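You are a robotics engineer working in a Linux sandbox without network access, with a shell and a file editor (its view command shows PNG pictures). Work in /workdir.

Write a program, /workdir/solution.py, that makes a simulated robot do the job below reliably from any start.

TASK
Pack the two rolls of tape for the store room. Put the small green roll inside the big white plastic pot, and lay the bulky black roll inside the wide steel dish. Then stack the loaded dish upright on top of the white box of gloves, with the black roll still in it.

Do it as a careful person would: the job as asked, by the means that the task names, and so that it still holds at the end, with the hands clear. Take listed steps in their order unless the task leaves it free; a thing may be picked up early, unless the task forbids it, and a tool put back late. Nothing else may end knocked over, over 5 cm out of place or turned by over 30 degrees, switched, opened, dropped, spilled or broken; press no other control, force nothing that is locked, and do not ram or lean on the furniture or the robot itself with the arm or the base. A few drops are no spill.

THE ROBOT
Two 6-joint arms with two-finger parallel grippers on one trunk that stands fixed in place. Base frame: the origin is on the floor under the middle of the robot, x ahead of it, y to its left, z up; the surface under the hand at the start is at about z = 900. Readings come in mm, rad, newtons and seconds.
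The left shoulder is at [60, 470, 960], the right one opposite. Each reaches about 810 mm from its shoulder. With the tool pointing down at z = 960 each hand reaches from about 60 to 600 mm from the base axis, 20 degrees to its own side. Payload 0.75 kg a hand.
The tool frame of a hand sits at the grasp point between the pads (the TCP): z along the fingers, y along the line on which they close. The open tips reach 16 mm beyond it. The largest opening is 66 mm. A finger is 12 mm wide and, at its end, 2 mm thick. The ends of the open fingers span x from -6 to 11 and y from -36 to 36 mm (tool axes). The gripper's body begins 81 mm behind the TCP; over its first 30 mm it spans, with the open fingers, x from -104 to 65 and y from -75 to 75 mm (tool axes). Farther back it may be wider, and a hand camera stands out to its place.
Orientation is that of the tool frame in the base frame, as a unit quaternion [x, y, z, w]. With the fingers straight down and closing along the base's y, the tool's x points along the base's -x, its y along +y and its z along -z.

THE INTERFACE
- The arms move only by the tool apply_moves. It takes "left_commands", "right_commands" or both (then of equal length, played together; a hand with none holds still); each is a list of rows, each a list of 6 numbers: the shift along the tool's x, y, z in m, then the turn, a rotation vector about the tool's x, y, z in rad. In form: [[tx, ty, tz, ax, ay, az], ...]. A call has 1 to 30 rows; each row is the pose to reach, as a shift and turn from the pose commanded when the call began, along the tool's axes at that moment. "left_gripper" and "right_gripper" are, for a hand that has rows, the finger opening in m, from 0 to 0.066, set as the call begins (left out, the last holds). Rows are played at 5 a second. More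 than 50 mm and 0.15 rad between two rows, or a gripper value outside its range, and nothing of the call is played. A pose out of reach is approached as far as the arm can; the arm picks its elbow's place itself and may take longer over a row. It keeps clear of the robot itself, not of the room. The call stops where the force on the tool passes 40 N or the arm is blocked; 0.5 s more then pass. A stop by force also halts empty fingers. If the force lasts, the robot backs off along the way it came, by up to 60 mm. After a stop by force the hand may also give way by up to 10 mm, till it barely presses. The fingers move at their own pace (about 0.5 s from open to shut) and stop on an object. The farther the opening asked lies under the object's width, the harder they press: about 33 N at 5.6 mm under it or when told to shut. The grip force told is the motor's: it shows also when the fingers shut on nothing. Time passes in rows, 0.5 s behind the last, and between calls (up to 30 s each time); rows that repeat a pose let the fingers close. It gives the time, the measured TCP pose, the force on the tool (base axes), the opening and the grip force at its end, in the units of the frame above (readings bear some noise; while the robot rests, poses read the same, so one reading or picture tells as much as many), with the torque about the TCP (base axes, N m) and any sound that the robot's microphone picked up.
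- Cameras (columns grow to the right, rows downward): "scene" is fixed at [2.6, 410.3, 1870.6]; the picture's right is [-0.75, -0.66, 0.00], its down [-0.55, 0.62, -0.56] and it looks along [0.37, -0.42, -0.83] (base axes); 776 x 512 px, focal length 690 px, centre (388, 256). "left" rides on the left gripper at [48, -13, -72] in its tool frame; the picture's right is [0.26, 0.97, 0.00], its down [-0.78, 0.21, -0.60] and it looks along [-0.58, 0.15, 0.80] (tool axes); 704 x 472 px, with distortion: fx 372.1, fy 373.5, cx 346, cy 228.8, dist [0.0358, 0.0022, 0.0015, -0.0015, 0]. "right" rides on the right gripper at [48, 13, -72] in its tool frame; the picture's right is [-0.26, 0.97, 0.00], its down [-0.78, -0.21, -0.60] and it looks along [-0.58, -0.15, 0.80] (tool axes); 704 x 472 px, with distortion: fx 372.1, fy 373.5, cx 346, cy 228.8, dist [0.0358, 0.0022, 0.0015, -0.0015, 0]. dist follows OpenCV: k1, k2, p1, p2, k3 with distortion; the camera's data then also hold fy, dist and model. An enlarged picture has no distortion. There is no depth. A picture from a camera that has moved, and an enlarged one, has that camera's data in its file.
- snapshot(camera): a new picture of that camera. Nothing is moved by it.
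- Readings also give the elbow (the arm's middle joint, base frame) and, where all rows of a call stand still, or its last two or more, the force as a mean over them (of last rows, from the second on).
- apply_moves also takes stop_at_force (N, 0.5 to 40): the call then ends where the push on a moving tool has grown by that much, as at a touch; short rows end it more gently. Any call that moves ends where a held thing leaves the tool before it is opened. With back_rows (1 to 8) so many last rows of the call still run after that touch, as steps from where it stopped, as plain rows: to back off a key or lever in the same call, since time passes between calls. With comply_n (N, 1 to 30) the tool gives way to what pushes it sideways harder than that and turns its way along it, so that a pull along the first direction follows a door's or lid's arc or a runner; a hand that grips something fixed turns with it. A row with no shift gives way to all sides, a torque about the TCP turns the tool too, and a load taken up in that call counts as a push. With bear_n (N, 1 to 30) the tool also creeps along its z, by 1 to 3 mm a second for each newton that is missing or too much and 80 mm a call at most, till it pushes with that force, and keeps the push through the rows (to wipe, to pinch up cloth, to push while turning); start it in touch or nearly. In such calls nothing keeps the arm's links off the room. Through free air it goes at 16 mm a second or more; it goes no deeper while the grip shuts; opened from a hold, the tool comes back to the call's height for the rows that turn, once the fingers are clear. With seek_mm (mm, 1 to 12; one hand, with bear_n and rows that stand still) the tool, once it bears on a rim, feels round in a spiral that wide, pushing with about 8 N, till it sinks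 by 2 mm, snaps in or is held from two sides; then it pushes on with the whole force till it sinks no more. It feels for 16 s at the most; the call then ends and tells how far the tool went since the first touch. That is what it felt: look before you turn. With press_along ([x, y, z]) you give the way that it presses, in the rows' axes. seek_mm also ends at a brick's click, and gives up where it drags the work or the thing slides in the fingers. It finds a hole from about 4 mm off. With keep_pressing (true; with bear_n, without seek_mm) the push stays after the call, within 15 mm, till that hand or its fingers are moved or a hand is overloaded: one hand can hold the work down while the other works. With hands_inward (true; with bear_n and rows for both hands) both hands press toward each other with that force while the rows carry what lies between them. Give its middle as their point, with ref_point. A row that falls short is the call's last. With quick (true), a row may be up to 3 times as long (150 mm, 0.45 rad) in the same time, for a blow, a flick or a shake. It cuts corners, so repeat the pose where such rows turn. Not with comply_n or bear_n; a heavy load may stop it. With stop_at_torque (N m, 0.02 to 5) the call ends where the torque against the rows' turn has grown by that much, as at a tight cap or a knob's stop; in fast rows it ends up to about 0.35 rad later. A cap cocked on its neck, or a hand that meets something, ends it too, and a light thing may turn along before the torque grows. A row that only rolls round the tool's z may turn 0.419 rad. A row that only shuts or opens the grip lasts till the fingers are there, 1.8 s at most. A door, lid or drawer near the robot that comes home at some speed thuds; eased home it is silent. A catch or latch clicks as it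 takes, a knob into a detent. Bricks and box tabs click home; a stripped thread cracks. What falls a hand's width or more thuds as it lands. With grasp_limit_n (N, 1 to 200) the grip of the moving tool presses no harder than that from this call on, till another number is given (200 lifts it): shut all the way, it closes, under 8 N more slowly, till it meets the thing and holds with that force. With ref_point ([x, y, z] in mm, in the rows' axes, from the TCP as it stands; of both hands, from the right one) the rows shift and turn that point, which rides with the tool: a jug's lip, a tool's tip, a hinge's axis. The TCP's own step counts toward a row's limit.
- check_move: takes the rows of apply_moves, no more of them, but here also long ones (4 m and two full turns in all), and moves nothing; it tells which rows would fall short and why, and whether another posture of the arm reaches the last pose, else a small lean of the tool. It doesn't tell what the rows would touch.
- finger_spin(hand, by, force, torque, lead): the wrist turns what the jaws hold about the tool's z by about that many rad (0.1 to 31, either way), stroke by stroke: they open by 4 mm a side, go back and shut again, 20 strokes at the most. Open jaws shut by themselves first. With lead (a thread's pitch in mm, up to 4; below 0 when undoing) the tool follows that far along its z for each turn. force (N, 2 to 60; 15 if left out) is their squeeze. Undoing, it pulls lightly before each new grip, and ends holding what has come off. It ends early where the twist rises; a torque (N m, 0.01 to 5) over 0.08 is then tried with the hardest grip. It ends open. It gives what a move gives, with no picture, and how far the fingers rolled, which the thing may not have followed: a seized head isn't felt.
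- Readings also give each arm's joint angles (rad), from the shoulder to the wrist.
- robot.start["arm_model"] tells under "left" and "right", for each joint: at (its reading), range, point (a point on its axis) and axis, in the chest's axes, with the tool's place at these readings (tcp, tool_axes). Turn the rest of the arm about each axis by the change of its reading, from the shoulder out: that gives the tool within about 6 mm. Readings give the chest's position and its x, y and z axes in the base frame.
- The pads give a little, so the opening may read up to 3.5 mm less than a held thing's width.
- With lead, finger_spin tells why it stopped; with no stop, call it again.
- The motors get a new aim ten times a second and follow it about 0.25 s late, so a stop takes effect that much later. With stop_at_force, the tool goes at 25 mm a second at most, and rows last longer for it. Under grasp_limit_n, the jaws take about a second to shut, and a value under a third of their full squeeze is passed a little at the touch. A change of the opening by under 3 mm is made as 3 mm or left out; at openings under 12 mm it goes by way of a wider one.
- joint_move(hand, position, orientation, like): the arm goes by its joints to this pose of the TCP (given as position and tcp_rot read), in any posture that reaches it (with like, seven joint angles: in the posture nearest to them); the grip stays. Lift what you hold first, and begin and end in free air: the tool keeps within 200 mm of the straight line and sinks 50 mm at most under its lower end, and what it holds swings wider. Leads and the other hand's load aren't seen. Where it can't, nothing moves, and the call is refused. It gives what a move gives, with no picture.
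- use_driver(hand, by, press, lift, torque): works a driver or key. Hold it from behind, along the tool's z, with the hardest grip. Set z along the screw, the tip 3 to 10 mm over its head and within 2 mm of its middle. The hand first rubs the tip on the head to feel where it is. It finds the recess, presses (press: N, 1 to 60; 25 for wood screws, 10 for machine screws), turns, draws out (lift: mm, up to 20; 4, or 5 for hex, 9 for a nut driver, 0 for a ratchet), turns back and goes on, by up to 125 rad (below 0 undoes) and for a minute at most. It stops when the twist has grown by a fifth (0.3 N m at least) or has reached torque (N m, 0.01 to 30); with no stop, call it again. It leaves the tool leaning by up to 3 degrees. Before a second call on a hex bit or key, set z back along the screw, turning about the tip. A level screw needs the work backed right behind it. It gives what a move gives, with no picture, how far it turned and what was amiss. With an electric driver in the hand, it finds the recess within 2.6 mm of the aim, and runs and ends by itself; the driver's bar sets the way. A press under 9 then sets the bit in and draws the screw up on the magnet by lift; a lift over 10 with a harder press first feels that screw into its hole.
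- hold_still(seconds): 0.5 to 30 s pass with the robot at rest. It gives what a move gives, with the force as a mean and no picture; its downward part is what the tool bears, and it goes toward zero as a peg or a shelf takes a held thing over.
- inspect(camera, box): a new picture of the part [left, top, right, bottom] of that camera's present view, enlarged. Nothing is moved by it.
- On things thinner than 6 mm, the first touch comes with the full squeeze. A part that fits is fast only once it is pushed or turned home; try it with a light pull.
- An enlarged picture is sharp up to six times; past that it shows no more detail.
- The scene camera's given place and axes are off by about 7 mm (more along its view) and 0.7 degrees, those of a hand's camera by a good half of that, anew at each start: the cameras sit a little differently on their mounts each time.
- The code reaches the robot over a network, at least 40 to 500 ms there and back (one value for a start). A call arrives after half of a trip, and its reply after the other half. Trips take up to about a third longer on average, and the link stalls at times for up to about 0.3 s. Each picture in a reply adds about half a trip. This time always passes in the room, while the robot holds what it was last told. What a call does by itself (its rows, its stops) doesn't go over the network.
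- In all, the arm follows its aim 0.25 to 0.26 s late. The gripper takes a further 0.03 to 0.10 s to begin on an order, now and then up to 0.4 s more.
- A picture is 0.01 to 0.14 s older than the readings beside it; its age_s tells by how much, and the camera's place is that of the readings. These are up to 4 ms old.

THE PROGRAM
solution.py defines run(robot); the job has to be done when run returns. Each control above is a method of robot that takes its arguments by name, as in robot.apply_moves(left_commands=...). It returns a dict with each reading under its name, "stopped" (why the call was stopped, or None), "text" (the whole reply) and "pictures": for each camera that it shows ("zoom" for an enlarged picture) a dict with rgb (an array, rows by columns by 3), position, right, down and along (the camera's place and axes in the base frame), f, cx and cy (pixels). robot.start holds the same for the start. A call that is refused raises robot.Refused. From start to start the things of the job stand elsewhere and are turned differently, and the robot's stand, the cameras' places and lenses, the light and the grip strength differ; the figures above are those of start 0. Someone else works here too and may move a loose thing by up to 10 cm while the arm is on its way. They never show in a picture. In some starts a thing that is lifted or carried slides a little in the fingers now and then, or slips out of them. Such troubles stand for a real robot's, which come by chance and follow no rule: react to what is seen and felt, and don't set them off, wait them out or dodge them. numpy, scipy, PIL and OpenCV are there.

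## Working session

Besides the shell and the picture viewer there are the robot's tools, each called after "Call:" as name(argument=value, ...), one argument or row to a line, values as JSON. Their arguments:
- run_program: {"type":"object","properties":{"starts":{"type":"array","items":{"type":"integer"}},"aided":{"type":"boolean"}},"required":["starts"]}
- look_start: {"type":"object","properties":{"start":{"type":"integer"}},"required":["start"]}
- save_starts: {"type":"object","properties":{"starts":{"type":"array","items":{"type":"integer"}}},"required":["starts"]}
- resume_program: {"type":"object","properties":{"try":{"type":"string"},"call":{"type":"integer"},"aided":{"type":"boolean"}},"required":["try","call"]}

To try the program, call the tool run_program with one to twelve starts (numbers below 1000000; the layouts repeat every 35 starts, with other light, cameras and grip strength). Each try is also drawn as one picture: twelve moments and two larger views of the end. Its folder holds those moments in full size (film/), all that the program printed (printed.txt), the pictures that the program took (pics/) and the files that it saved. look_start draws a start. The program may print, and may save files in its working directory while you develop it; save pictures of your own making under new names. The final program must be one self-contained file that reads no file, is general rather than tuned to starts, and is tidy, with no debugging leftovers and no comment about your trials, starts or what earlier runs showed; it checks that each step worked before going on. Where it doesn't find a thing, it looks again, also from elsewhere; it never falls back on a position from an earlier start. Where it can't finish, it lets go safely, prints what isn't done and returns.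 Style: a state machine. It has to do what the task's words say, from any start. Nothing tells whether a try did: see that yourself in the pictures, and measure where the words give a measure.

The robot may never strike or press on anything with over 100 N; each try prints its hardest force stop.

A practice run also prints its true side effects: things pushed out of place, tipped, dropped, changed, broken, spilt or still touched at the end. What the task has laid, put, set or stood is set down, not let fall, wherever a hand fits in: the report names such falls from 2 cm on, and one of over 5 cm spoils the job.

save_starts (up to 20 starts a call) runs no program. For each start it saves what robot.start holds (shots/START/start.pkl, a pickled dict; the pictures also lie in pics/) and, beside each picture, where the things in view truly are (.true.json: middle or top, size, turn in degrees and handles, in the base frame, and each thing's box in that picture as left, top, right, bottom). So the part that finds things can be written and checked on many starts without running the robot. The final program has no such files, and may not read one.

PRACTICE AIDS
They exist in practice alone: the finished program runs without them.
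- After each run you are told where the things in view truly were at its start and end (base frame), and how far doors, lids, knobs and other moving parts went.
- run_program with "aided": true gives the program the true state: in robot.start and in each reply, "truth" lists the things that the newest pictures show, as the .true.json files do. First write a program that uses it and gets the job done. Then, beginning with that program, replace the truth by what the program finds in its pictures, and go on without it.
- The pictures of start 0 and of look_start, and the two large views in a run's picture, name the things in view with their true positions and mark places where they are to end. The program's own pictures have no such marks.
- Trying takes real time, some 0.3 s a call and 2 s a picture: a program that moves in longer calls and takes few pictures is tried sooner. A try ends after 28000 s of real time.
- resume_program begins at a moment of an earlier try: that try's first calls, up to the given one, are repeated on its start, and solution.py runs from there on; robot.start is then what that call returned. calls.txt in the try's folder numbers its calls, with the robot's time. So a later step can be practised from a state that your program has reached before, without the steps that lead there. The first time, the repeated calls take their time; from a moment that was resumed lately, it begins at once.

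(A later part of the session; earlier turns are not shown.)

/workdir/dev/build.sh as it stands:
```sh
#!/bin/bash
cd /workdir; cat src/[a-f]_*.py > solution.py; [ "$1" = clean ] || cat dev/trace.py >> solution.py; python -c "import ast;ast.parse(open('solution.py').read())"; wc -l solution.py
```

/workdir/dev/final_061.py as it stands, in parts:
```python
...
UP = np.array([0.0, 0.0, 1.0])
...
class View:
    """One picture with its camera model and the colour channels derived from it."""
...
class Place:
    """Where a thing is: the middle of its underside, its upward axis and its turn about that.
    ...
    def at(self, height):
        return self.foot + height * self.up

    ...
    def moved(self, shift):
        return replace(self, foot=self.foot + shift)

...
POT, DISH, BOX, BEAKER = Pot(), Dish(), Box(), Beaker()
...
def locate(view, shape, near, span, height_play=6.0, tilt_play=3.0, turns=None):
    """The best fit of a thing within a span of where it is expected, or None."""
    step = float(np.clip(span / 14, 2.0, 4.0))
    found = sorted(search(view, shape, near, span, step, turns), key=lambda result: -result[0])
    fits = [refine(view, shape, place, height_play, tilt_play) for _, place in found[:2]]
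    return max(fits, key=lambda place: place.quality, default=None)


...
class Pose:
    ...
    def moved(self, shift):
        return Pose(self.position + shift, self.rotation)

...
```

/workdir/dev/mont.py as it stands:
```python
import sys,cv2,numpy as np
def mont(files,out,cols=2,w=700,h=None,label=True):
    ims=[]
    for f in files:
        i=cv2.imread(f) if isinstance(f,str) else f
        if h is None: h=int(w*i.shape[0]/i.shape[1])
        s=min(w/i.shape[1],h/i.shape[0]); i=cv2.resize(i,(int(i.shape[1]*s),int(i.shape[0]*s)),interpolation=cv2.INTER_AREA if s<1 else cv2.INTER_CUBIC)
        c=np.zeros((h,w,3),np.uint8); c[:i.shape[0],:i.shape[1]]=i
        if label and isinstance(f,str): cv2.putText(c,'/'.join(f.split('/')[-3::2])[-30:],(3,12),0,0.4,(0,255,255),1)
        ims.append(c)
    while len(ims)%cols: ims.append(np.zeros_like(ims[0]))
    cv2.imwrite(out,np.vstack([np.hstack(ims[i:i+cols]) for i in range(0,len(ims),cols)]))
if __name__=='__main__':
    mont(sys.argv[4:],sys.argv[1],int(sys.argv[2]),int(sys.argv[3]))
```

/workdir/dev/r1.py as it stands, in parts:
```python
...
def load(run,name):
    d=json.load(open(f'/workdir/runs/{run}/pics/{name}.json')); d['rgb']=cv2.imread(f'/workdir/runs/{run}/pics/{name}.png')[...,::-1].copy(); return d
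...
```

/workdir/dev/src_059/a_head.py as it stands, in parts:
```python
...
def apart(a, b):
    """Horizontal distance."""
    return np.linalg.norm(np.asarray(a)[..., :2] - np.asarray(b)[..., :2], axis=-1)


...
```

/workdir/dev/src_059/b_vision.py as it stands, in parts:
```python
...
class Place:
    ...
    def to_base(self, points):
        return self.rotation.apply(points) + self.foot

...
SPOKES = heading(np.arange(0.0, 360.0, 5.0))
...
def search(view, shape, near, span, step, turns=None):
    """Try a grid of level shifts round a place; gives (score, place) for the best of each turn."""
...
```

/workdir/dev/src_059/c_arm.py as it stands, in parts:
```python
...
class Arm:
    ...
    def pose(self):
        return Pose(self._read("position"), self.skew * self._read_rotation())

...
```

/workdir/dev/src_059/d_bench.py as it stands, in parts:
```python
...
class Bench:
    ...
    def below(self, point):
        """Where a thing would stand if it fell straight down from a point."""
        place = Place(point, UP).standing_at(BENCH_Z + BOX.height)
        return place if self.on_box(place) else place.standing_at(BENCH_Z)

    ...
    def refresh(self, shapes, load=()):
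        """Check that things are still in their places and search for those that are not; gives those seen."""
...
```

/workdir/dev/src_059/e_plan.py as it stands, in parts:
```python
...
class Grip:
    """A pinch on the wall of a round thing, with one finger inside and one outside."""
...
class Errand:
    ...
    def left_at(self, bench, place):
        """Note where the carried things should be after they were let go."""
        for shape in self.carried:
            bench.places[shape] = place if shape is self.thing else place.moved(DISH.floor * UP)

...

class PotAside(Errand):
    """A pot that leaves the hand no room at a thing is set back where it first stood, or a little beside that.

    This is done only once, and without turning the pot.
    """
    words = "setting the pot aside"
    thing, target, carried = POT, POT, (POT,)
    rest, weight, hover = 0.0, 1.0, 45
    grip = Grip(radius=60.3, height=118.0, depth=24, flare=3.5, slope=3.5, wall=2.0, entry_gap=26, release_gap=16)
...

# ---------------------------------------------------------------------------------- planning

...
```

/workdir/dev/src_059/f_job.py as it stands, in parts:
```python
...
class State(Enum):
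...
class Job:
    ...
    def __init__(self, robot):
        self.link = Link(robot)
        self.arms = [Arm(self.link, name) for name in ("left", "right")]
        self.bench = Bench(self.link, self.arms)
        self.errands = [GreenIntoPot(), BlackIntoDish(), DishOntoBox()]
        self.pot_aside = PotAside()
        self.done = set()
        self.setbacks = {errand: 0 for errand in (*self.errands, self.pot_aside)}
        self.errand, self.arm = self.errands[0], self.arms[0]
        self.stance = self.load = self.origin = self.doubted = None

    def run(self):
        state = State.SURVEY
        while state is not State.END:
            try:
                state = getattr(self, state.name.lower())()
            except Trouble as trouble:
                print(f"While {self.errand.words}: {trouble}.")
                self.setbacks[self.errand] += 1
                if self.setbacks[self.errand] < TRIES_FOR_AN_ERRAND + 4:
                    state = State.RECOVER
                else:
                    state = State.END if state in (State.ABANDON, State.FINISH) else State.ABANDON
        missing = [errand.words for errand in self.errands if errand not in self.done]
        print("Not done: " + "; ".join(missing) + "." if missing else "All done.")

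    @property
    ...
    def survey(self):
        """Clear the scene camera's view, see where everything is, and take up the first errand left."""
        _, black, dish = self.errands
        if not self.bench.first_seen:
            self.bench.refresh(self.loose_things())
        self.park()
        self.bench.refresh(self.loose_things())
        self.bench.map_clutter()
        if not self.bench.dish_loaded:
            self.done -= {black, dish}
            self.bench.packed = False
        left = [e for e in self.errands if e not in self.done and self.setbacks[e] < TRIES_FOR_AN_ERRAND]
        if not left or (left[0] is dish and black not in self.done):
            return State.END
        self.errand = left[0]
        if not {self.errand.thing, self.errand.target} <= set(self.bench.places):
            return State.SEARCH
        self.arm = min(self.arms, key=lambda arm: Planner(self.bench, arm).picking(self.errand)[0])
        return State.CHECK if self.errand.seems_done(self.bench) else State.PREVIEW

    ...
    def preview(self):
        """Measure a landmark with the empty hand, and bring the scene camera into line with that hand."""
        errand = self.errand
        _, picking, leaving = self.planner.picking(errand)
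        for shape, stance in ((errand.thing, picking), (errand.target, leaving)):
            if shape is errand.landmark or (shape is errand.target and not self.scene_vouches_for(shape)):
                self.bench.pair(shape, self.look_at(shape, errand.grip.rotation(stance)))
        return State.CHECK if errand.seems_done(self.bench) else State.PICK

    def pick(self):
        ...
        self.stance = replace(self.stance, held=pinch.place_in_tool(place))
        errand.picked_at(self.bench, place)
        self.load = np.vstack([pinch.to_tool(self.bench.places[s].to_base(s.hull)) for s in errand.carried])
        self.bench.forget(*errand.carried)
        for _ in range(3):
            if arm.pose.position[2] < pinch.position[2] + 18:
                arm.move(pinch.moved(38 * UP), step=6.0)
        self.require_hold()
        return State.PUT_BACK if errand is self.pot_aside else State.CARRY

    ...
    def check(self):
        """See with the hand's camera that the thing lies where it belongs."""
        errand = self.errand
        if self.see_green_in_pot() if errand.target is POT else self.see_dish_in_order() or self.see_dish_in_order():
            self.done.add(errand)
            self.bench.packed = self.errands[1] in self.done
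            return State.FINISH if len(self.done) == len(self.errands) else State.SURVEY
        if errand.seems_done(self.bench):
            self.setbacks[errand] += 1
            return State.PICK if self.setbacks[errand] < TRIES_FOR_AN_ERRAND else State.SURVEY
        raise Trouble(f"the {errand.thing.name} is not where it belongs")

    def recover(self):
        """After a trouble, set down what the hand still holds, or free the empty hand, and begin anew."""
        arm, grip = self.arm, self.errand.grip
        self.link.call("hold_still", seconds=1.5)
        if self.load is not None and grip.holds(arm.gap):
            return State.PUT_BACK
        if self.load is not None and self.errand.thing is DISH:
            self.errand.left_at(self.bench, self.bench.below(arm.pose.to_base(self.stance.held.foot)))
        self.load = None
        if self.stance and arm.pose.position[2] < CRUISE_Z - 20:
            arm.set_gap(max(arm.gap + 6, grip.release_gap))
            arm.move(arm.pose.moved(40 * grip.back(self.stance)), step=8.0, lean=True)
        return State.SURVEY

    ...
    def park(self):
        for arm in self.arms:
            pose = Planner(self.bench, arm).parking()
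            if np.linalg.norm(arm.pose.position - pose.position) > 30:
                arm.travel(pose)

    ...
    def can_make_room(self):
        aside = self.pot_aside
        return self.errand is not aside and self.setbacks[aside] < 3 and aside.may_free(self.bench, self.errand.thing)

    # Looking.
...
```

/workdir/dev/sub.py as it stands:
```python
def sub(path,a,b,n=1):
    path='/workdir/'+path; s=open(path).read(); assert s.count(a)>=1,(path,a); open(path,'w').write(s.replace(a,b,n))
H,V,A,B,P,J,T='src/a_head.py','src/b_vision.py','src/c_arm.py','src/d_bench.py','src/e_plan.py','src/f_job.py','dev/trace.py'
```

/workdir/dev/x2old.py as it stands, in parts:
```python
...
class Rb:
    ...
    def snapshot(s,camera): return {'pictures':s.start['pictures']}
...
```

View /workdir/view/m.png

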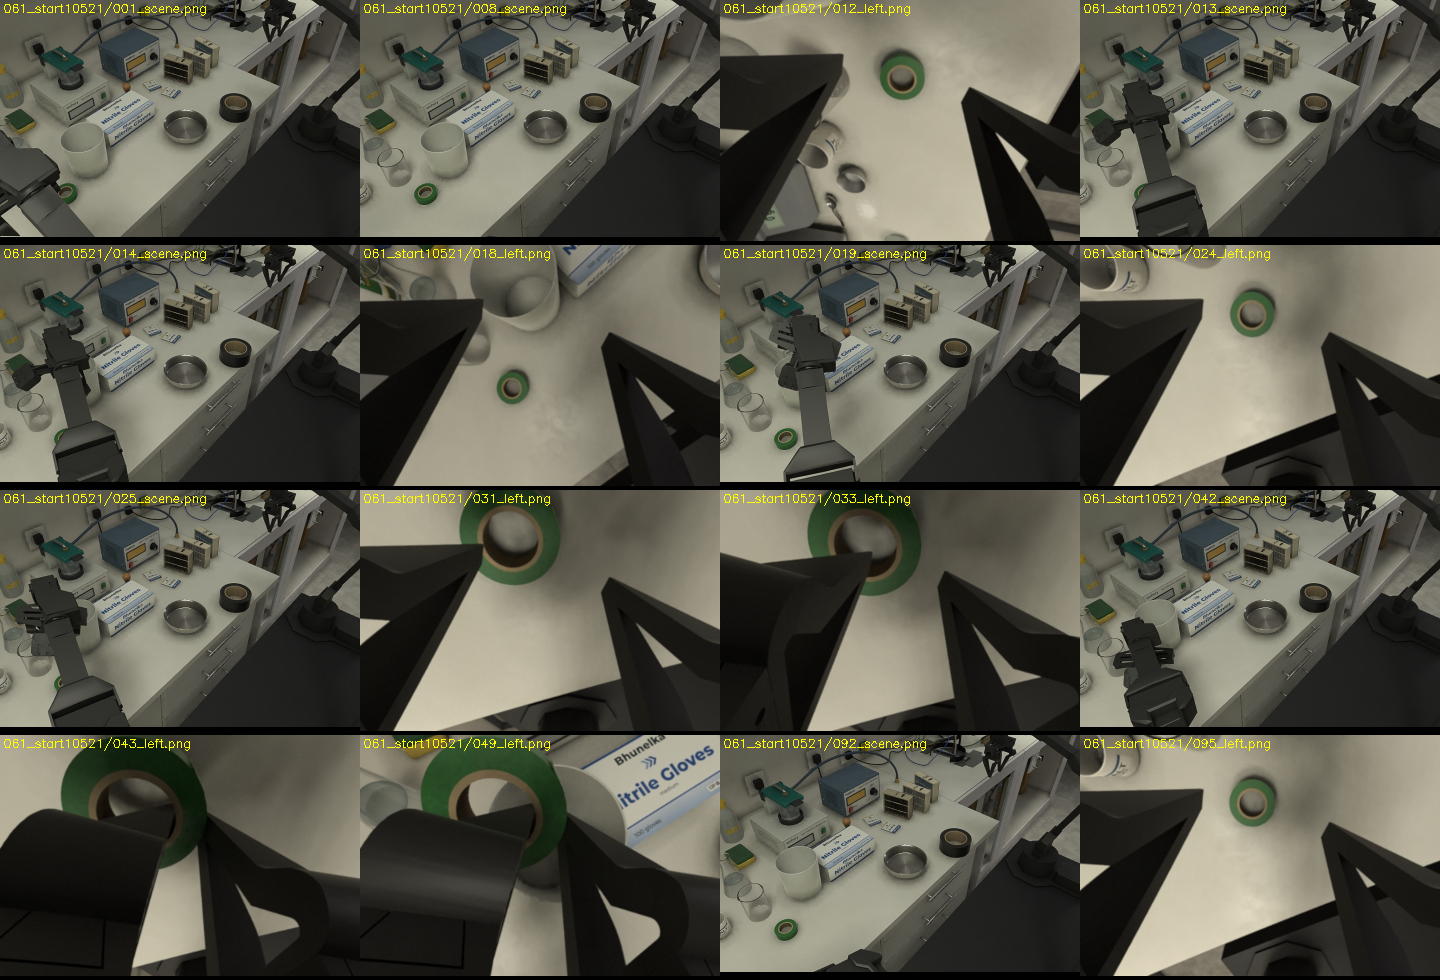

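```bash
cd /workdir && cat > solution.py <<'E'
def run(robot):
    s=robot.start
    robot.snapshot(camera='scene')
    print('pos',s.get('left_position'),'rot',s.get('left_tcp_rot'),'F',s.get('left_ft_force'))
    robot.snapshot(camera='left')
E
```

```text
(no output)
```

Call:
resume_program(
  try="061_start10521",
  call=26,
)

```text
start 10521: the program ran to its end; ended at 39 s after 2 calls; force stops 0; side effects: none; picture: runs/066_start10521/film.png
truly, at the start (base frame, mm): insulating tape middle [483.0, 333.0, 909.0], turned 10.0 degrees; waste water pot middle [522.0, 218.0, 965.0], turned -175.0 degrees; duct tape middle [320.0, -296.0, 924.0], turned -105.0 degrees; parts dish top [391.0, -94.0, 914.0], turned 167.0 degrees; steel parts dish middle [391.0, -94.0, 921.0], turned 167.0 degrees; box of nitrile gloves middle [590.0, 20.0, 933.0], turned -90.0 degrees; absolute filter middle [595.0, -410.0, 950.0], turned -86.0 degrees; coarse filter middle [615.0, -505.0, 950.0], turned -99.0 degrees; weighing dish middle [580.0, 565.0, 912.0], turned -90.0 degrees; beaker middle [600.0, 350.0, 947.0], turned -90.0 degrees; salt pot middle [620.0, 460.0, 930.0], turned -90.0 degrees; clogged filter middle [620.0, -320.0, 950.0], turned -77.0 degrees; spare jar middle [480.0, 800.0, 939.0], turned -90.0 degrees; memory card middle [580.0, -230.0, 902.0], turned -78.0 degrees
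truly, at the end (base frame, mm): insulating tape middle [483.0, 333.0, 909.0], turned 10.0 degrees; waste water pot middle [587.0, 195.0, 965.0], turned -175.0 degrees; duct tape middle [320.0, -296.0, 924.0], turned -105.0 degrees; parts dish top [391.0, -94.0, 914.0], turned 167.0 degrees; steel parts dish middle [391.0, -94.0, 921.0], turned 167.0 degrees; box of nitrile gloves middle [590.0, 20.0, 933.0], turned -90.0 degrees; beaker middle [600.0, 350.0, 947.0], turned -90.0 degrees; salt pot middle [620.0, 460.0, 930.0], turned -90.0 degrees; flask of salt water middle [740.0, 340.0, 972.0], turned -90.0 degrees; weighing dish middle [580.0, 565.0, 912.0], turned -90.0 degrees; absolute filter middle [595.0, -410.0, 950.0], turned -86.0 degrees; coarse filter middle [615.0, -505.0, 950.0], turned -99.0 degrees; clogged filter middle [620.0, -320.0, 950.0], turned -77.0 degrees; generator switch middle [714.0, -4.0, 951.0], turned to -12.0 degrees (shut -12.0, open 12.0); generator jar middle [805.0, 60.0, 1039.0], turned -90.0 degrees; sponge middle [860.0, 260.0, 916.0]
truly, parts that move: generator switch turns from -12 (shut) to 12 (open) degrees: -12 at the start, -12 to -12 on the way, -12 at the end; generator head turns from 0 (shut) to 100 (open) degrees: -0 at the start, -0 to -0 on the way, -0 at the end; lab balance tare button slides from 0 (shut) to 2 (open) mm: -0 at the start, -0 to -0 on the way, -0 at the end
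pos [463.7, 320.2, 1086.4] rot [0.925, -0.38, 0.02, -0.017] F [-15.8, 5.9, -9.4]
```

Call:
resume_program(
  try="061_start10521",
  call=27,
)

```text
start 10521: the program ran to its end; ended at 41 s after 2 calls; force stops 0; side effects: none; picture: runs/067_start10521/film.png
truly, at the start (base frame, mm): insulating tape middle [483.0, 333.0, 909.0], turned 10.0 degrees; waste water pot middle [522.0, 218.0, 965.0], turned -175.0 degrees; duct tape middle [320.0, -296.0, 924.0], turned -105.0 degrees; parts dish top [391.0, -94.0, 914.0], turned 167.0 degrees; steel parts dish middle [391.0, -94.0, 921.0], turned 167.0 degrees; box of nitrile gloves middle [590.0, 20.0, 933.0], turned -90.0 degrees; absolute filter middle [595.0, -410.0, 950.0], turned -86.0 degrees; coarse filter middle [615.0, -505.0, 950.0], turned -99.0 degrees; weighing dish middle [580.0, 565.0, 912.0], turned -90.0 degrees; beaker middle [600.0, 350.0, 947.0], turned -90.0 degrees; salt pot middle [620.0, 460.0, 930.0], turned -90.0 degrees; clogged filter middle [620.0, -320.0, 950.0], turned -77.0 degrees; spare jar middle [480.0, 800.0, 939.0], turned -90.0 degrees; memory card middle [580.0, -230.0, 902.0], turned -78.0 degrees
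truly, at the end (base frame, mm): insulating tape middle [483.0, 333.0, 909.0], turned 10.0 degrees; waste water pot middle [587.0, 195.0, 965.0], turned -175.0 degrees; duct tape middle [320.0, -296.0, 924.0], turned -105.0 degrees; parts dish top [391.0, -94.0, 914.0], turned 167.0 degrees; steel parts dish middle [391.0, -94.0, 921.0], turned 167.0 degrees; box of nitrile gloves middle [590.0, 20.0, 933.0], turned -90.0 degrees; beaker middle [600.0, 350.0, 947.0], turned -90.0 degrees; salt pot middle [620.0, 460.0, 930.0], turned -90.0 degrees; flask of salt water middle [740.0, 340.0, 972.0], turned -90.0 degrees; absolute filter middle [595.0, -410.0, 950.0], turned -86.0 degrees; coarse filter middle [615.0, -505.0, 950.0], turned -99.0 degrees; sponge middle [860.0, 260.0, 916.0]; generator switch middle [714.0, -4.0, 951.0], turned to -12.0 degrees (shut -12.0, open 12.0); clogged filter middle [620.0, -320.0, 950.0], turned -77.0 degrees; generator jar middle [805.0, 60.0, 1039.0], turned -90.0 degrees; aerosol generator middle [825.0, 60.0, 988.0], turned -90.0 degrees
truly, parts that move: generator switch turns from -12 (shut) to 12 (open) degrees: -12 at the start, -12 to -12 on the way, -12 at the end; generator head turns from 0 (shut) to 100 (open) degrees: -0 at the start, -0 to -0 on the way, -0 at the end
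pos [466.6, 322.1, 964.7] rot [0.923, -0.384, -0.026, -0.012] F [1.3, -0.2, 5.4]
```

Call:
resume_program(
  try="061_start10521",
  call=36,
)

```text
start 10521: the program ran to its end; ended at 53 s after 2 calls; force stops 0; side effects: insulating tape is still touched; picture: runs/068_start10521/film.png
truly, at the start (base frame, mm): insulating tape middle [483.0, 333.0, 909.0], turned 10.0 degrees; waste water pot middle [522.0, 218.0, 965.0], turned -175.0 degrees; duct tape middle [320.0, -296.0, 924.0], turned -105.0 degrees; parts dish top [391.0, -94.0, 914.0], turned 167.0 degrees; steel parts dish middle [391.0, -94.0, 921.0], turned 167.0 degrees; box of nitrile gloves middle [590.0, 20.0, 933.0], turned -90.0 degrees; absolute filter middle [595.0, -410.0, 950.0], turned -86.0 degrees; coarse filter middle [615.0, -505.0, 950.0], turned -99.0 degrees; weighing dish middle [580.0, 565.0, 912.0], turned -90.0 degrees; beaker middle [600.0, 350.0, 947.0], turned -90.0 degrees; salt pot middle [620.0, 460.0, 930.0], turned -90.0 degrees; clogged filter middle [620.0, -320.0, 950.0], turned -77.0 degrees; spare jar middle [480.0, 800.0, 939.0], turned -90.0 degrees; memory card middle [580.0, -230.0, 902.0], turned -78.0 degrees
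truly, at the end (base frame, mm): insulating tape middle [478.0, 335.0, 928.0], turned 11.0 degrees; waste water pot middle [587.0, 195.0, 965.0], turned -175.0 degrees; duct tape middle [320.0, -296.0, 924.0], turned -105.0 degrees; parts dish top [391.0, -94.0, 914.0], turned 167.0 degrees; steel parts dish middle [391.0, -94.0, 921.0], turned 167.0 degrees; box of nitrile gloves middle [590.0, 20.0, 933.0], turned -90.0 degrees; beaker middle [600.0, 350.0, 947.0], turned -90.0 degrees; salt pot middle [620.0, 460.0, 930.0], turned -90.0 degrees; flask of salt water middle [740.0, 340.0, 972.0], turned -90.0 degrees; absolute filter middle [595.0, -410.0, 950.0], turned -86.0 degrees; coarse filter middle [615.0, -505.0, 950.0], turned -99.0 degrees; sponge middle [860.0, 260.0, 916.0]; clogged filter middle [620.0, -320.0, 950.0], turned -77.0 degrees; generator switch middle [714.0, -4.0, 951.0], turned to -12.0 degrees (shut -12.0, open 12.0); generator jar middle [805.0, 60.0, 1039.0], turned -90.0 degrees; memory card middle [580.0, -230.0, 902.0], turned -78.0 degrees
truly, parts that move: generator switch turns from -12 (shut) to 12 (open) degrees: -12 at the start, -12 to -12 on the way, -12 at the end; generator head turns from 0 (shut) to 100 (open) degrees: -0 at the start, -0 to -0 on the way, -0 at the end
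pos [461.3, 323.1, 939.7] rot [0.923, -0.381, -0.045, -0.007] F [-2.3, 1.3, -9.3]
```

```bash
cd /workdir && cp dev/final_061.py solution.py && cat dev/pic.py | head -20; python - <<'E'
import sys,glob,json,cv2,numpy as np
np.set_printoptions(suppress=True,precision=1)
from solution import *
near=Place(np.array([560.,205,900]),UP)
for f in sorted(glob.glob('runs/061_start10521/pics/*scene.png')):
    j=json.load(open(f[:-4]+'.json')); j['rgb']=cv2.imread(f)[...,::-1]
    v=View(j); fit=locate(v,POT,near,60,4.0,0.7)
    if fit and fit.quality>0.6:
        s=fit.at(130)-v.origin; p=fit.moved(s*(900-fit.foot[2])/s[2]); print(f[-13:-10],p.foot[:2],'q%.2f'%fit.quality,end='; ')
E
```

```text
# pic.py run n1 n2 ... : montage of pictures by trace call number
import sys,glob,os; sys.path.insert(0,'/workdir/dev')
from mont import mont
import cv2,numpy as np
fs=[]
for a in sys.argv[1:]:
    if '_start' in a and ':' not in a: run=a; continue
    fs.append(f'/workdir/runs/{run}/pics/{a}.png')
mont(fs,'/workdir/view/a.png',2 if len(fs)<=6 else 3,704 if len(fs)<=6 else 520)
000 [537.  206.2] q0.81; 001 [536.9 206.3] q0.82; 008 [537.  206.3] q0.83; 042 [603.7 182.7] q0.62; 092 [595.  185.2] q0.78; 151 [587.3 184.9] q0.79; 154 [587.3 184.9] q0.79; 157 [587.3 184.8] q0.80; 173 [587.3 184.9] q0.79; 209 [587.3 184.9] q0.78; 219 [587.3 184.9] q0.80; 240 [587.4 184.8] q0.80; 248 [587.2 185. ] q0.82; 252 [587.1 184.9] q0.81; 279 [587.3 184.8] q0.80; 285 [587.3 184.8] q0.80; 304 [587.2 185. ] q0.80; 313 [587.2 185. ] q0.81; 318 [587.1 185.1] q0.81; 
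```

```bash
cd /workdir && python - <<'E'
import glob,re,json,numpy as np,os
true={}
for d in glob.glob('shots/*'):
    s=int(os.path.basename(d))
    for f in glob.glob(d+'/**/*scene*.true.json',recursive=True):
        j=json.load(open(f)); j=j if isinstance(j,list) else j.get('things',j)
        for t in j:
            if t['name'] in('waste water pot','duct tape'): true.setdefault(s%35,{})[t['name']]=np.array(t['centre'][:2])
print(len(true))
rows=[]
for f in sorted(glob.glob('runs/*/trace.txt')):
    n=int(f[5:8]); s=int(re.search(r'start(\d+)',f)[1])
    if n<35: continue
    t=open(f).read()
    if not t.startswith('[0] t0 SURVEY'): continue
    L=re.findall(r'scene pot \[\s*([-\d.]+)\s+([-\d.]+).*?q([\d.]+) o[\d.]+ s([\d.]+)',t)
    b=re.search(r'scene black roll \[\s*([-\d.]+)\s+([-\d.]+)',t)
    if not L: print('no pot',f); continue
    x,y,q,sn=map(float,L[0]); e=np.array([x,y])-true[s%35]['waste water pot']
    eb=np.array([float(b[1]),float(b[2])])-true[s%35]['duct tape'] if b else np.zeros(2)
    rows.append((np.linalg.norm(e-eb),np.linalg.norm(e),q,sn,len(L),f[5:-10]))
rows.sort(reverse=True); print(len(rows))
for r in rows[:6]: print('rel %.0f abs %.0f q%.2f s%.2f n%d %s'%r)
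print('lowest q',sorted((r[2],r[3],round(r[0])) for r in rows)[:6]); print('lowest seen',sorted((r[3],r[2],round(r[0])) for r in rows)[:6])
E
cat dev/inj_pot.py
```

```text
35
no pot runs/036_start4223/trace.txt
no pot runs/036_start4234/trace.txt
no pot runs/043_start4223/trace.txt
no pot runs/057_start4234/trace.txt
no pot runs/059_start4234/trace.txt
122
rel 200 abs 8 q0.84 s1.00 n2 053_start20113
rel 48 abs 31 q0.86 s0.94 n2 047_start20089
rel 22 abs 9 q0.76 s0.38 n1 058_start4234
rel 16 abs 26 q0.90 s1.00 n1 052_start20010
rel 14 abs 24 q0.67 s1.00 n1 046_start20037
rel 13 abs 21 q0.87 s1.00 n1 058_start7002
lowest q [(0.61, 0.8, 7), (0.62, 1.0, 2), (0.67, 1.0, 14), (0.69, 1.0, 5), (0.7, 1.0, 4), (0.72, 0.87, 5)]
lowest seen [(0.33, 1.0, 2), (0.37, 0.81, 6), (0.38, 0.76, 22), (0.47, 0.76, 10), (0.54, 0.9, 8), (0.57, 0.77, 12)]

CRAMPED=-1
_omf=PotAside.may_free
def _mf(self,bench,shape):
    _omf(self,bench,shape); return self.home is None and POT in bench.places and POT in bench.first_seen and apart(bench.places[POT].foot,bench.first_seen[POT].foot)>40
PotAside.may_free=_mf
```

```bash
cd /workdir && python - <<'E'
import sys; sys.path.insert(0,'/workdir/dev')
from sub import *
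s=open(P).read()
a=s.index('class PotAside(Errand):'); b=s.index('# ---------------------------------------------------------------------------------- planning')
new='''class PotBack(Errand):
    """A pot that has got out of place is set back where it first stood, without being turned."""
    words = "setting the pot back in its place"
    thing, target, carried, landmark = POT, POT, (POT,), POT
    rest, weight, hover = 0.0, 1.0, 45
    grip = Grip(radius=60.3, height=118.0, depth=24, flare=3.5, slope=3.5, wall=2.0, entry_gap=26, release_gap=16)
    home = None

    def stances(self, picked):
        return [picked]

    def picked_at(self, bench, place):
        shift = (bench.first_seen.get(POT, place).foot - place.foot) * (1, 1, 0)
        self.home = place.foot + shift * (np.linalg.norm(shift) > 25)

    def misfit(self, foot):
        return 0.1 * apart(foot, self.home) ** 2

    def spots(self, origin, picked):
        feet = [self.home + distance * spoke for distance in (0, 18, 35) for spoke in SPOKES[::6]]
        return [(self.misfit(foot), Place(foot, UP), picked) for foot in feet]

    def seems_done(self, bench):
        first, now = bench.first_seen.get(POT), bench.places.get(POT)
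        return not (first and now and apart(first.foot, now.foot) > 41)


class PotAside(PotBack):
    """A pot that leaves the hand no room at a thing is set, only once, at or a little beside its first place."""
    words = "setting the pot aside"
    crowded = None

    def may_free(self, bench, shape):
        self.crowded = bench.places[shape].foot
        return (self.home is None and shape is not POT and POT in bench.places
                and apart(bench.places[POT].foot, self.crowded) < POT.radius + shape.radius + 57)

    def misfit(self, foot):
        return 3 * max(190 - apart(foot, self.crowded), 0) + apart(foot, self.home)


'''
open(P,'w').write(s[:a]+new+s[b:])
sub(J,'''        self.pot_aside = PotAside()
''','''        self.pot_aside, self.pot_back = PotAside(), PotBack()
''')
sub(J,'(*self.errands, self.pot_aside)}','(*self.errands, self.pot_aside, self.pot_back)}')
sub(J,'''        missing = [errand.words for errand in self.errands if errand not in self.done]
''','''        missing = [errand.words for errand in self.errands if errand not in self.done]
        missing += [] if self.pot_back.seems_done(self.bench) else [self.pot_back.words]
''')
sub(J,'''        _, black, dish = self.errands
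        if not self.bench.first_seen:''','''        green, black, dish = self.errands
        if not self.bench.first_seen:''')
sub(J,'''        if not left or (left[0] is dish and black not in self.done):
            return State.END
        self.errand = left[0]
''','''        if green not in left and self.should_set_pot_back():
            self.setbacks[self.pot_back] += 1
            left.insert(0, self.pot_back)
        if not left or (left[0] is dish and black not in self.done):
            return State.END
        self.errand = left[0]
''')
sub(J,'''        for shape, stance in ((errand.thing, picking), (errand.target, leaving)):''','''        for shape, stance in {errand.thing: picking, errand.target: leaving}.items():''')
sub(J,'State.PUT_BACK if errand is self.pot_aside else State.CARRY','State.PUT_BACK if errand.thing is POT else State.CARRY')
sub(J,'State.FINISH if len(self.done) == len(self.errands) else State.SURVEY','State.FINISH if self.done.issuperset(self.errands) else State.SURVEY')
sub(J,'''            self.errand.left_at(self.bench, self.bench.below(arm.pose.to_base(self.stance.held.foot)))
''','''            self.errand.left_at(self.bench, self.bench.below(arm.pose.to_base(self.stance.held.foot)))
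        if self.load is not None and self.errand.thing is POT:
            self.done.discard(self.errands[0])
''')
sub(J,'''        self.park()
        return State.END

    # Moving.''','''        """Take the hands clear, and make sure that the pot is still in its place."""
        self.park()
        self.bench.refresh([POT])
        return State.SURVEY if self.should_set_pot_back() else State.END

    # Moving.''')
sub(J,'''        aside = self.pot_aside
        return self.errand is not aside and self.setbacks[aside] < 3 and aside.may_free(self.bench, self.errand.thing)
''','''        return self.setbacks[self.pot_aside] < 3 and self.pot_aside.may_free(self.bench, self.errand.thing)

    def should_set_pot_back(self):
        return self.setbacks[self.pot_back] < 5 and not self.pot_back.seems_done(self.bench)
''')
E
grep -n "may_free" src/*.py; dev/build.sh
```

```text
src/e_plan.py:247:    def may_free(self, bench, shape):
src/f_job.py:303:        return self.setbacks[self.pot_aside] < 3 and self.pot_aside.may_free(self.bench, self.errand.thing)
2155 solution.py
```

```bash
cd /workdir && python - <<'E'
import sys; sys.path.insert(0,'/workdir/dev')
from sub import *
sub(P,'self.home is None and shape is not POT and POT in bench.places','self.home is None and POT in bench.places')
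sub(J,'''        return self.setbacks[self.pot_aside] < 3 and self.pot_aside.may_free(self.bench, self.errand.thing)
''','''        aside, thing = self.pot_aside, self.errand.thing
        return thing is not POT and self.setbacks[aside] < 3 and aside.may_free(self.bench, thing)
''')
E
dev/build.sh
```

```text
2156 solution.py
```

Call:
run_program(
  starts=[10521,10526,20116,20080],
)

```text
start 10521: the program ran to its end; ended at 282 s after 175 calls; force stops 0; side effects: none; picture: runs/069_start10521/film.png
truly, at the start (base frame, mm): insulating tape middle [483.0, 333.0, 909.0], turned 10.0 degrees; waste water pot middle [522.0, 218.0, 965.0], turned -175.0 degrees; duct tape middle [320.0, -296.0, 924.0], turned -105.0 degrees; parts dish top [391.0, -94.0, 914.0], turned 167.0 degrees; steel parts dish middle [391.0, -94.0, 921.0], turned 167.0 degrees; box of nitrile gloves middle [590.0, 20.0, 933.0], turned -90.0 degrees; absolute filter middle [595.0, -410.0, 950.0], turned -86.0 degrees; coarse filter middle [615.0, -505.0, 950.0], turned -99.0 degrees; weighing dish middle [580.0, 565.0, 912.0], turned -90.0 degrees; beaker middle [600.0, 350.0, 947.0], turned -90.0 degrees; salt pot middle [620.0, 460.0, 930.0], turned -90.0 degrees; clogged filter middle [620.0, -320.0, 950.0], turned -77.0 degrees; spare jar middle [480.0, 800.0, 939.0], turned -90.0 degrees; memory card middle [580.0, -230.0, 902.0], turned -78.0 degrees
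truly, at the end (base frame, mm): waste water pot middle [517.0, 218.0, 965.0], turned -172.0 degrees; duct tape middle [578.0, 34.0, 1004.0], turned -77.0 degrees; parts dish top [575.0, 33.0, 980.0], turned 179.0 degrees; steel parts dish middle [575.0, 33.0, 987.0], turned 179.0 degrees; box of nitrile gloves middle [589.0, 19.0, 933.0], turned -90.0 degrees; absolute filter middle [595.0, -410.0, 950.0], turned -86.0 degrees; coarse filter middle [615.0, -505.0, 950.0], turned -99.0 degrees; clogged filter middle [620.0, -320.0, 950.0], turned -77.0 degrees
truly, parts that move: generator switch turns from -12 (shut) to 12 (open) degrees: -12 at the start, -12 to -12 on the way, -12 at the end; generator head turns from 0 (shut) to 100 (open) degrees: -0 at the start, -0 to -0 on the way, -0 at the end; top drawer slides from 0 (shut) to 475 (open) mm: 0 at the start, 0 to 0 on the way, 0 at the end; second drawer slides from 0 (shut) to 475 (open) mm: 0 at the start, 0 to 0 on the way, 0 at the end; fan speed dial turns from -120 (shut) to 120 (open) degrees: -120 at the start, -120 to -120 on the way, -120 at the end; fan switch turns from -12 (shut) to 12 (open) degrees: -12 at the start, -12 to -12 on the way, -12 at the end
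All done.

start 10526: the program ran to its end; ended at 265 s after 170 calls; force stops 0; side effects: none; picture: runs/069_start10526/film.png
truly, at the start (base frame, mm): insulating tape middle [399.0, 147.0, 909.0], turned 138.0 degrees; waste water pot middle [385.0, 20.0, 965.0], turned 4.0 degrees; duct tape middle [379.0, -448.0, 924.0], turned 53.0 degrees; parts dish top [313.0, -179.0, 914.0], turned 133.0 degrees; steel parts dish middle [313.0, -179.0, 921.0], turned 133.0 degrees; box of nitrile gloves middle [552.0, -18.0, 933.0], turned -75.0 degrees; spare jar middle [430.0, 650.0, 939.0], turned -90.0 degrees; absolute filter middle [545.0, -560.0, 950.0], turned -86.0 degrees; clogged filter middle [570.0, -470.0, 950.0], turned -77.0 degrees; weighing dish middle [530.0, 415.0, 912.0], turned -90.0 degrees; memory card middle [530.0, -380.0, 902.0], turned -78.0 degrees; coarse filter middle [565.0, -655.0, 950.0], turned -99.0 degrees; salt pot middle [570.0, 310.0, 930.0], turned -90.0 degrees; stirring spoon middle [590.0, 560.0, 907.0], turned -83.0 degrees; lab oven heat dial middle [559.0, 725.0, 972.0], turned to 0.0 degrees (shut 0.0, open 270.0); ink pad middle [350.0, 800.0, 908.0], turned -90.0 degrees
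truly, at the end (base frame, mm): insulating tape middle [397.0, 13.0, 913.0], turned 153.0 degrees; waste water pot middle [379.0, 22.0, 965.0], turned 5.0 degrees; duct tape middle [556.0, -35.0, 1004.0], turned 91.0 degrees; parts dish top [551.0, -35.0, 980.0], turned 129.0 degrees; steel parts dish middle [551.0, -35.0, 987.0], turned 129.0 degrees; box of nitrile gloves middle [552.0, -18.0, 933.0], turned -75.0 degrees; spare jar middle [430.0, 650.0, 939.0], turned -90.0 degrees; absolute filter middle [545.0, -560.0, 950.0], turned -86.0 degrees; clogged filter middle [570.0, -470.0, 950.0], turned -77.0 degrees; weighing dish middle [530.0, 415.0, 912.0], turned -90.0 degrees; memory card middle [530.0, -380.0, 902.0], turned -78.0 degrees; coarse filter middle [565.0, -655.0, 950.0], turned -99.0 degrees; stirring spoon middle [590.0, 560.0, 907.0], turned -83.0 degrees; salt pot middle [570.0, 310.0, 930.0], turned -90.0 degrees; lab oven heat dial middle [559.0, 725.0, 972.0], turned to 0.0 degrees (shut 0.0, open 270.0); memory card middle [620.0, -365.0, 902.0], turned -107.0 degrees
truly, parts that move: lab oven heat dial turns from 0 (shut) to 270 (open) degrees: 0 at the start, 0 to 0 on the way, 0 at the end; top drawer slides from 0 (shut) to 475 (open) mm: 0 at the start, 0 to 0 on the way, 0 at the end; generator switch turns from -12 (shut) to 12 (open) degrees: -12 at the start, -12 to -12 on the way, -12 at the end; cleaner spray trigger turns from 0 (shut) to 20 (open) degrees: -0 at the start, -0 to -0 on the way, -0 at the end; generator head turns from 0 (shut) to 100 (open) degrees: -0 at the start, -0 to -0 on the way, -0 at the end; fan speed dial turns from -120 (shut) to 120 (open) degrees: -120 at the start, -120 to -120 on the way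, -120 at the end; fan switch turns from -12 (shut) to 12 (open) degrees: -12 at the start, -12 to -12 on the way, -12 at the end; second drawer slides from 0 (shut) to 475 (open) mm: 0 at the start, 0 to 0 on the way, 0 at the end
All done.

start 20116: the program ran to its end; ended at 421 s after 223 calls; force stops 0; side effects: none; picture: runs/069_start20116/film.png
truly, at the start (base frame, mm): insulating tape middle [399.0, 147.0, 909.0], turned 138.0 degrees; waste water pot middle [385.0, 20.0, 965.0], turned 4.0 degrees; duct tape middle [379.0, -448.0, 924.0], turned 53.0 degrees; parts dish top [313.0, -179.0, 914.0], turned 133.0 degrees; steel parts dish middle [313.0, -179.0, 921.0], turned 133.0 degrees; box of nitrile gloves middle [552.0, -18.0, 933.0], turned -75.0 degrees; spare jar middle [430.0, 650.0, 939.0], turned -90.0 degrees; weighing dish middle [530.0, 415.0, 912.0], turned -90.0 degrees; salt pot middle [570.0, 310.0, 930.0], turned -90.0 degrees; stirring spoon middle [590.0, 560.0, 907.0], turned -83.0 degrees; ink pad middle [350.0, 800.0, 908.0], turned -90.0 degrees; beaker middle [550.0, 200.0, 947.0], turned -90.0 degrees; memory card middle [530.0, -380.0, 902.0], turned -78.0 degrees
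truly, at the end (base frame, mm): insulating tape middle [380.0, 40.0, 913.0], turned 104.0 degrees; waste water pot middle [368.0, 52.0, 965.0], turned 0.0 degrees; duct tape middle [547.0, -25.0, 1004.0], turned 78.0 degrees; steel parts dish middle [543.0, -25.0, 987.0], turned 115.0 degrees; box of nitrile gloves middle [550.0, -18.0, 933.0], turned -76.0 degrees; spare jar middle [430.0, 650.0, 939.0], turned -90.0 degrees; weighing dish middle [530.0, 415.0, 912.0], turned -90.0 degrees; salt pot middle [570.0, 310.0, 930.0], turned -90.0 degrees; stirring spoon middle [590.0, 560.0, 907.0], turned -83.0 degrees; ink pad middle [350.0, 800.0, 908.0], turned -90.0 degrees; beaker middle [550.0, 200.0, 947.0], turned -90.0 degrees
truly, parts that move: cleaner spray trigger turns from 0 (shut) to 20 (open) degrees: -0 at the start, -0 to -0 on the way, -0 at the end; top drawer slides from 0 (shut) to 475 (open) mm: 0 at the start, 0 to 0 on the way, 0 at the end; generator switch turns from -12 (shut) to 12 (open) degrees: -12 at the start, -12 to -12 on the way, -12 at the end; lab oven heat dial turns from 0 (shut) to 270 (open) degrees: 0 at the start, 0 to 0 on the way, 0 at the end; fan speed dial turns from -120 (shut) to 120 (open) degrees: -120 at the start, -120 to -120 on the way, -120 at the end; fan switch turns from -12 (shut) to 12 (open) degrees: -12 at the start, -12 to -12 on the way, -12 at the end; second drawer slides from 0 (shut) to 475 (open) mm: 0 at the start, 0 to 0 on the way, 0 at the end; generator head turns from 0 (shut) to 100 (open) degrees: -0 at the start, -0 to -0 on the way, -0 at the end
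All done.

start 20080: the program ran to its end; ended at 289 s after 176 calls; force stops 0; side effects: none; picture: runs/069_start20080/film.png
truly, at the start (base frame, mm): insulating tape middle [642.0, 291.0, 909.0], turned -143.0 degrees; waste water pot middle [417.0, 314.0, 965.0], turned 105.0 degrees; duct tape middle [418.0, -268.0, 924.0], turned -52.0 degrees; parts dish top [372.0, 46.0, 914.0], turned 105.0 degrees; steel parts dish middle [372.0, 46.0, 921.0], turned 105.0 degrees; box of nitrile gloves middle [581.0, 112.0, 933.0], turned -96.0 degrees; coarse filter middle [615.0, -405.0, 950.0], turned -99.0 degrees; absolute filter middle [595.0, -310.0, 950.0], turned -86.0 degrees
truly, at the end (base frame, mm): insulating tape middle [426.0, 328.0, 913.0], turned -170.0 degrees; waste water pot middle [413.0, 314.0, 965.0], turned 106.0 degrees; duct tape middle [568.0, 116.0, 1004.0], turned -7.0 degrees; parts dish top [565.0, 116.0, 980.0], turned 119.0 degrees; steel parts dish middle [565.0, 116.0, 987.0], turned 119.0 degrees; box of nitrile gloves middle [572.0, 112.0, 933.0], turned -95.0 degrees; coarse filter middle [615.0, -405.0, 950.0], turned -99.0 degrees; absolute filter middle [595.0, -310.0, 950.0], turned -86.0 degrees
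truly, parts that move: cleaner spray trigger turns from 0 (shut) to 20 (open) degrees: -0 at the start, -0 to -0 on the way, -0 at the end; generator head turns from 0 (shut) to 100 (open) degrees: -0 at the start, -0 to -0 on the way, -0 at the end; generator switch turns from -12 (shut) to 12 (open) degrees: -12 at the start, -12 to -12 on the way, -12 at the end; top drawer slides from 0 (shut) to 475 (open) mm: 0 at the start, 0 to 0 on the way, 0 at the end; fan speed dial turns from -120 (shut) to 120 (open) degrees: -120 at the start, -120 to -120 on the way, -120 at the end; fan switch turns from -12 (shut) to 12 (open) degrees: -12 at the start, -12 to -12 on the way, -12 at the end; second drawer slides from 0 (shut) to 475 (open) mm: 0 at the start, 0 to 0 on the way, 0 at the end
All done.
```

```bash
cd /workdir && for s in 10521 10526 20116; do echo == $s; awk '/SURVEY|PREVIEW|PICK|CARRY|AIM|SET_DOWN|CHECK|PUT_BACK|RECOVER/{ if ($0 ~ /black roll|dish/) exit } {print}' runs/069_start$s/trace.txt | grep -v -E "stage|glass|zoom|glance|scene (black|dish|box)" | cut -c1-175; done; grep -E "box" runs/069_start20080/trace.txt | cut -c1-150
```

```text
== 10521
[0] t0 SURVEY green roll left 
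   scene pot [537.3 206.8 900. ] tilt0.0 q0.94 o0.94 s0.96 
   [5] search green roll none
   scene green roll [497.2 323.3 900. ] tilt0.0 q1.00 o1.00 s1.00 
[8] t11 PREVIEW green roll left 
   [10] hand green roll [478.8 345.1 898.1] tilt2.9 q0.95 o0.95 s1.00 near [497.2 323.3 900. ] 
   [11] search green roll none
   shift [-13.6  13.6   0. ]
   [13] search pot none
   [15] hand pot [522.6 223.1 893.9] tilt1.1 q0.80 o0.80 s1.00 near [523.7 220.4 900. ] 
   [19] search pot none
   shift [-9.2 14.5  0. ]
[19] t27 PICK green roll left 
   plan 16 Stance(azimuth=165, side=1, pitch=12)
   [21] hand green roll [487.2 335.5 896.4] tilt0.8 q0.94 o0.94 s1.00 near [487.9 337.9 900. ] 
   [23] search pot none
   plan 13 Stance(azimuth=165, side=1, pitch=12)
   [26] hand green roll [482.  333.1 898.8] tilt1.3 q1.00 o1.00 s0.89 near [484.4 336.3 896. ] 
   [32] last green roll [482.3 334.1 898.6] tilt0.0 q0.99 o0.99 s0.73 d [ 0.1 -0.5  0.1]
   feel False 936:6.8/7 927:-0.2/6 927:-2.3/-0 920:2.1/6 xy [ 0.8 -0.7]
   gap 14.1 grip 33 [459.9 345.9 918.1]
   hold gap 14.1 [455.9 345.8 940.5]  
[39] t62 CARRY green roll left Stance(azimuth=165, side=1, pitch=12)
   hold gap 13.7 [ 517.6  223.3 1095.7]  
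[45] t71 AIM green roll left 
   [46] confirm pot [523.7 223.5 896.9] tilt0.0 q0.62 o0.82 s0.35 aim [528.1 221.3 898.6] 28 
   hold gap 13.7 [ 512.6  224.6 1079.3]  
[50] t76 SET_DOWN green roll left Stance(azimuth=210, side=1, pitch=14)
   feel False 1076:12.2/-2 1066:9.9/5 1056:-3.2/-3 1046:-1.6/-6 1024:0.5/-7 1004:1.0/-2 988:-0.9/-7 978:4.5/6 972:-0.1/7 968:0.3/6 964:-1.6/6 xy [-0.7  0.1]
   hold gap 13.7 [515.3 218.7 962.5]  
   gap 20.5 grip 0 [514.6 218.3 961.2]
[63] t100 CHECK green roll left 
[65] t102 SURVEY green roll left 
== 10526
[0] t0 SURVEY green roll left 
   scene pot [364.3  26.8 900. ] tilt0.0 q0.89 o0.89 s1.00 
   scene green roll [378.5 155.2 900. ] tilt0.0 q0.98 o0.98 s1.00 
[8] t0 PREVIEW green roll left 
   [10] hand green roll [407.6 158.7 897.2] tilt3.8 q0.92 o0.92 s1.00 near [378.5 155.2 900. ] 
   [11] search green roll none
   shift [22.2 -7.1  0. ]
[12] t20 PICK green roll left 
   plan 20 Stance(azimuth=180, side=1, pitch=12)
   [14] hand green roll [400.7 149.8 892.8] tilt5.7 q0.97 o0.97 s1.00 near [400.8 148.1 894.1] 
   plan 28 Stance(azimuth=180, side=1, pitch=24)
   [18] hand green roll [397.1 142.2 893.5] tilt5.4 q1.00 o1.00 s0.76 near [395.2 130.9 890.1] 
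   [24] last green roll [398.4 147.8 894.4] tilt0.1 q1.00 o1.00 s0.74 d [-1.6  0.2 -0.7]
   feel False 930:5.5/4 921:5.7/6 921:1.2/5 914:-0.5/6 xy [-0.8 -0.2]
   gap 15.6 grip 29 [373.6 154.7 913.4]
   hold gap 15.2 [372.2 156.5 933.4]  
[30] t47 CARRY green roll left Stance(azimuth=180, side=1, pitch=24)
   hold gap 15.2 [ 384.5   50.8 1090.8]  
[36] t54 AIM green roll left 
   [37] confirm pot [386.2  17.6 893.5] tilt0.0 q0.84 o0.84 s0.32 aim [386.5  19.7 895. ] 28 
   hold gap 15.2 [ 375.8   25.4 1089.4]  
[42] t60 SET_DOWN green roll left Stance(azimuth=195, side=1, pitch=22)
   feel False 1078:0.3/-10 1068:0.7/-10 1058:3.3/7 1048:-3.1/6 1026:-0.4/-8 1006:-0.3/-7 990:5.3/6 980:-6.0/-4 974:0.8/-5 970:2.1/2 966:1.0/4 xy [-0.4 -1.5]
   hold gap 14.8 [377.8  11.3 967.3]  
   gap 20.7 grip 0 [377.8  11.4 966.7]
[55] t82 CHECK green roll left 
[58] t93 SURVEY green roll left 
== 20116
[0] t0 SURVEY green roll left 
   [4] search box of gloves none
   scene pot [394.2  26.3 900. ] tilt0.0 q0.72 o0.72 s0.87 
   scene green roll [408.  153.7 900. ] tilt0.0 q1.00 o1.00 s0.90 
[13] t13 PREVIEW green roll left 
   [15] hand green roll [406.1 159.  897.6] tilt3.7 q0.92 o0.92 s1.00 near [408.  153.7 900. ] 
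   [17] search green roll none
   shift [0. 0. 0.]
   [20] hand pot [323.1  88.3 894.9] tilt4.1 q0.70 o0.70 s1.00 near [394.2  26.3 900. ] 
   scene pot [329.7  90.1 900. ] tilt0.0 q0.74 o0.74 s1.00 
   shift [ -6.7 -21.6   0. ]
[23] t44 PICK green roll left 
   plan 8 Stance(azimuth=150, side=1, pitch=24)
   [26] hand green roll [403.7 132.4 895.9] tilt2.1 q0.96 o0.96 s1.00 near [402.2 147.1 895.7] 
   plan 14 Stance(azimuth=150, side=-1, pitch=-24)
   [32] hand green roll [397.6 145.7 895.1] tilt3.5 q1.00 o1.00 s0.85 near [399.6 138.6 894.9] 
   [38] last green roll [398.4 149.  895.1] tilt0.2 q0.97 o0.97 s0.84 d [-1.6 -0.1 -0.5]
   feel False 934:3.9/1 925:5.9/3 925:4.8/2 918:1.9/5 xy [-0.1 -1.1]
   gap 13.7 grip 32 [376.9 161.6 916.3]
   hold gap 13.7 [374.2 163.6 935.9]  
[46] t101 CARRY green roll left Stance(azimuth=150, side=-1, pitch=-24)
   hold gap 13.7 [ 325.2   98.1 1081.2]  
[52] t110 AIM green roll left 
   [53] confirm pot [325.6  85.7 895.5] tilt0.3 q0.76 o0.76 s0.26 aim [323.   68.5 895.1] 28 
   hold gap 13.7 [ 313.6   96.1 1089.6]  
[55] t114 SET_DOWN green roll left Stance(azimuth=120, side=-1, pitch=0)
   feel False 1068:-0.1/-9 1058:0.9/-9 1048:-0.1/-8 1038:3.3/6 1016:-1.2/-1 996:-2.8/5 980:2.9/6 970:2.3/6 964:-1.1/5 960:0.4/6 956:0.2/9 xy [ 0.9 -0.5]
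   hold gap 13.7 [318.6  90.8 955.8]  
   gap 20.5 grip 0 [318.6  90.8 955.8]
[68] t138 CHECK green roll left 
[71] t141 SURVEY green roll left 
[73] t147 PREVIEW pot left 
   [75] hand pot [326.2  86.  896.6] tilt0.1 q0.81 o0.81 s1.00 near [325.1  85.2 895.1] 
   shift [-3.2 -4.2  0. ]
[76] t155 PICK pot left 
   plan 1 Stance(azimuth=120, side=1, pitch=0)
   [79] hand pot [332.6  85.  899.7] tilt1.1 q0.73 o0.76 s1.00 near [326.5  85.8 896.7] 
   plan 0 Stance(azimuth=90, side=-1, pitch=0)
   [84] hand pot [324.6  89.2 898.4] tilt0.8 q0.86 o0.96 s0.59 near [327.4  85.8 898. ] 
   [87] last pot [325.2  87.7 899.2] tilt0.2 q0.83 o0.93 s0.42 d [ 0.1  0.7 -0. ]
   feel False 1048:1.1/6 1039:2.6/4 1028:6.9/6 1021:2.6/5 xy [-0.2  0.2]
   gap 2.3 grip 33 [ 322.1  148.3 1020.1]
   hold gap 2.3 [ 320.6  149.4 1051.4]  
[94] t195 PUT_BACK pot left 
   hold gap 2.3 [ 369.9  112.9 1067.9]  
   feel True 1051:-7.1/7 1047:-4.5/4 1043:-3.6/7 1039:0.5/3 1035:-0.3/7 1031:0.6/5 1027:-0.7/6 1023:1.7/4 1019:1.0/7 1015:5.1/2 1011:8.7/7 1007:12.6/15 1007:12.7/23 xy [1.3 1.
   gap 16.0 grip 0 [369.2 111.9 996.7]
[111] t222 SURVEY pot left 
   scene pot [373.9  55.8 899.2] tilt0.0 q0.79 o0.79 s1.00 
   scene box of gloves [571.3 115.7 900. ] tilt0.0 q0.86 o0.86 s0.58 
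   [128] hand box of gloves [577.7 124.1 894.3] tilt1.8 q0.93 o0.93 s0.93 near [584.  113.1 900. ] 
   [156] confirm box of gloves [584.  116.6 895.3] tilt0.8 q0.54 o0.67 s0.16 aim [581.4 117.7 896. ] 28 
```

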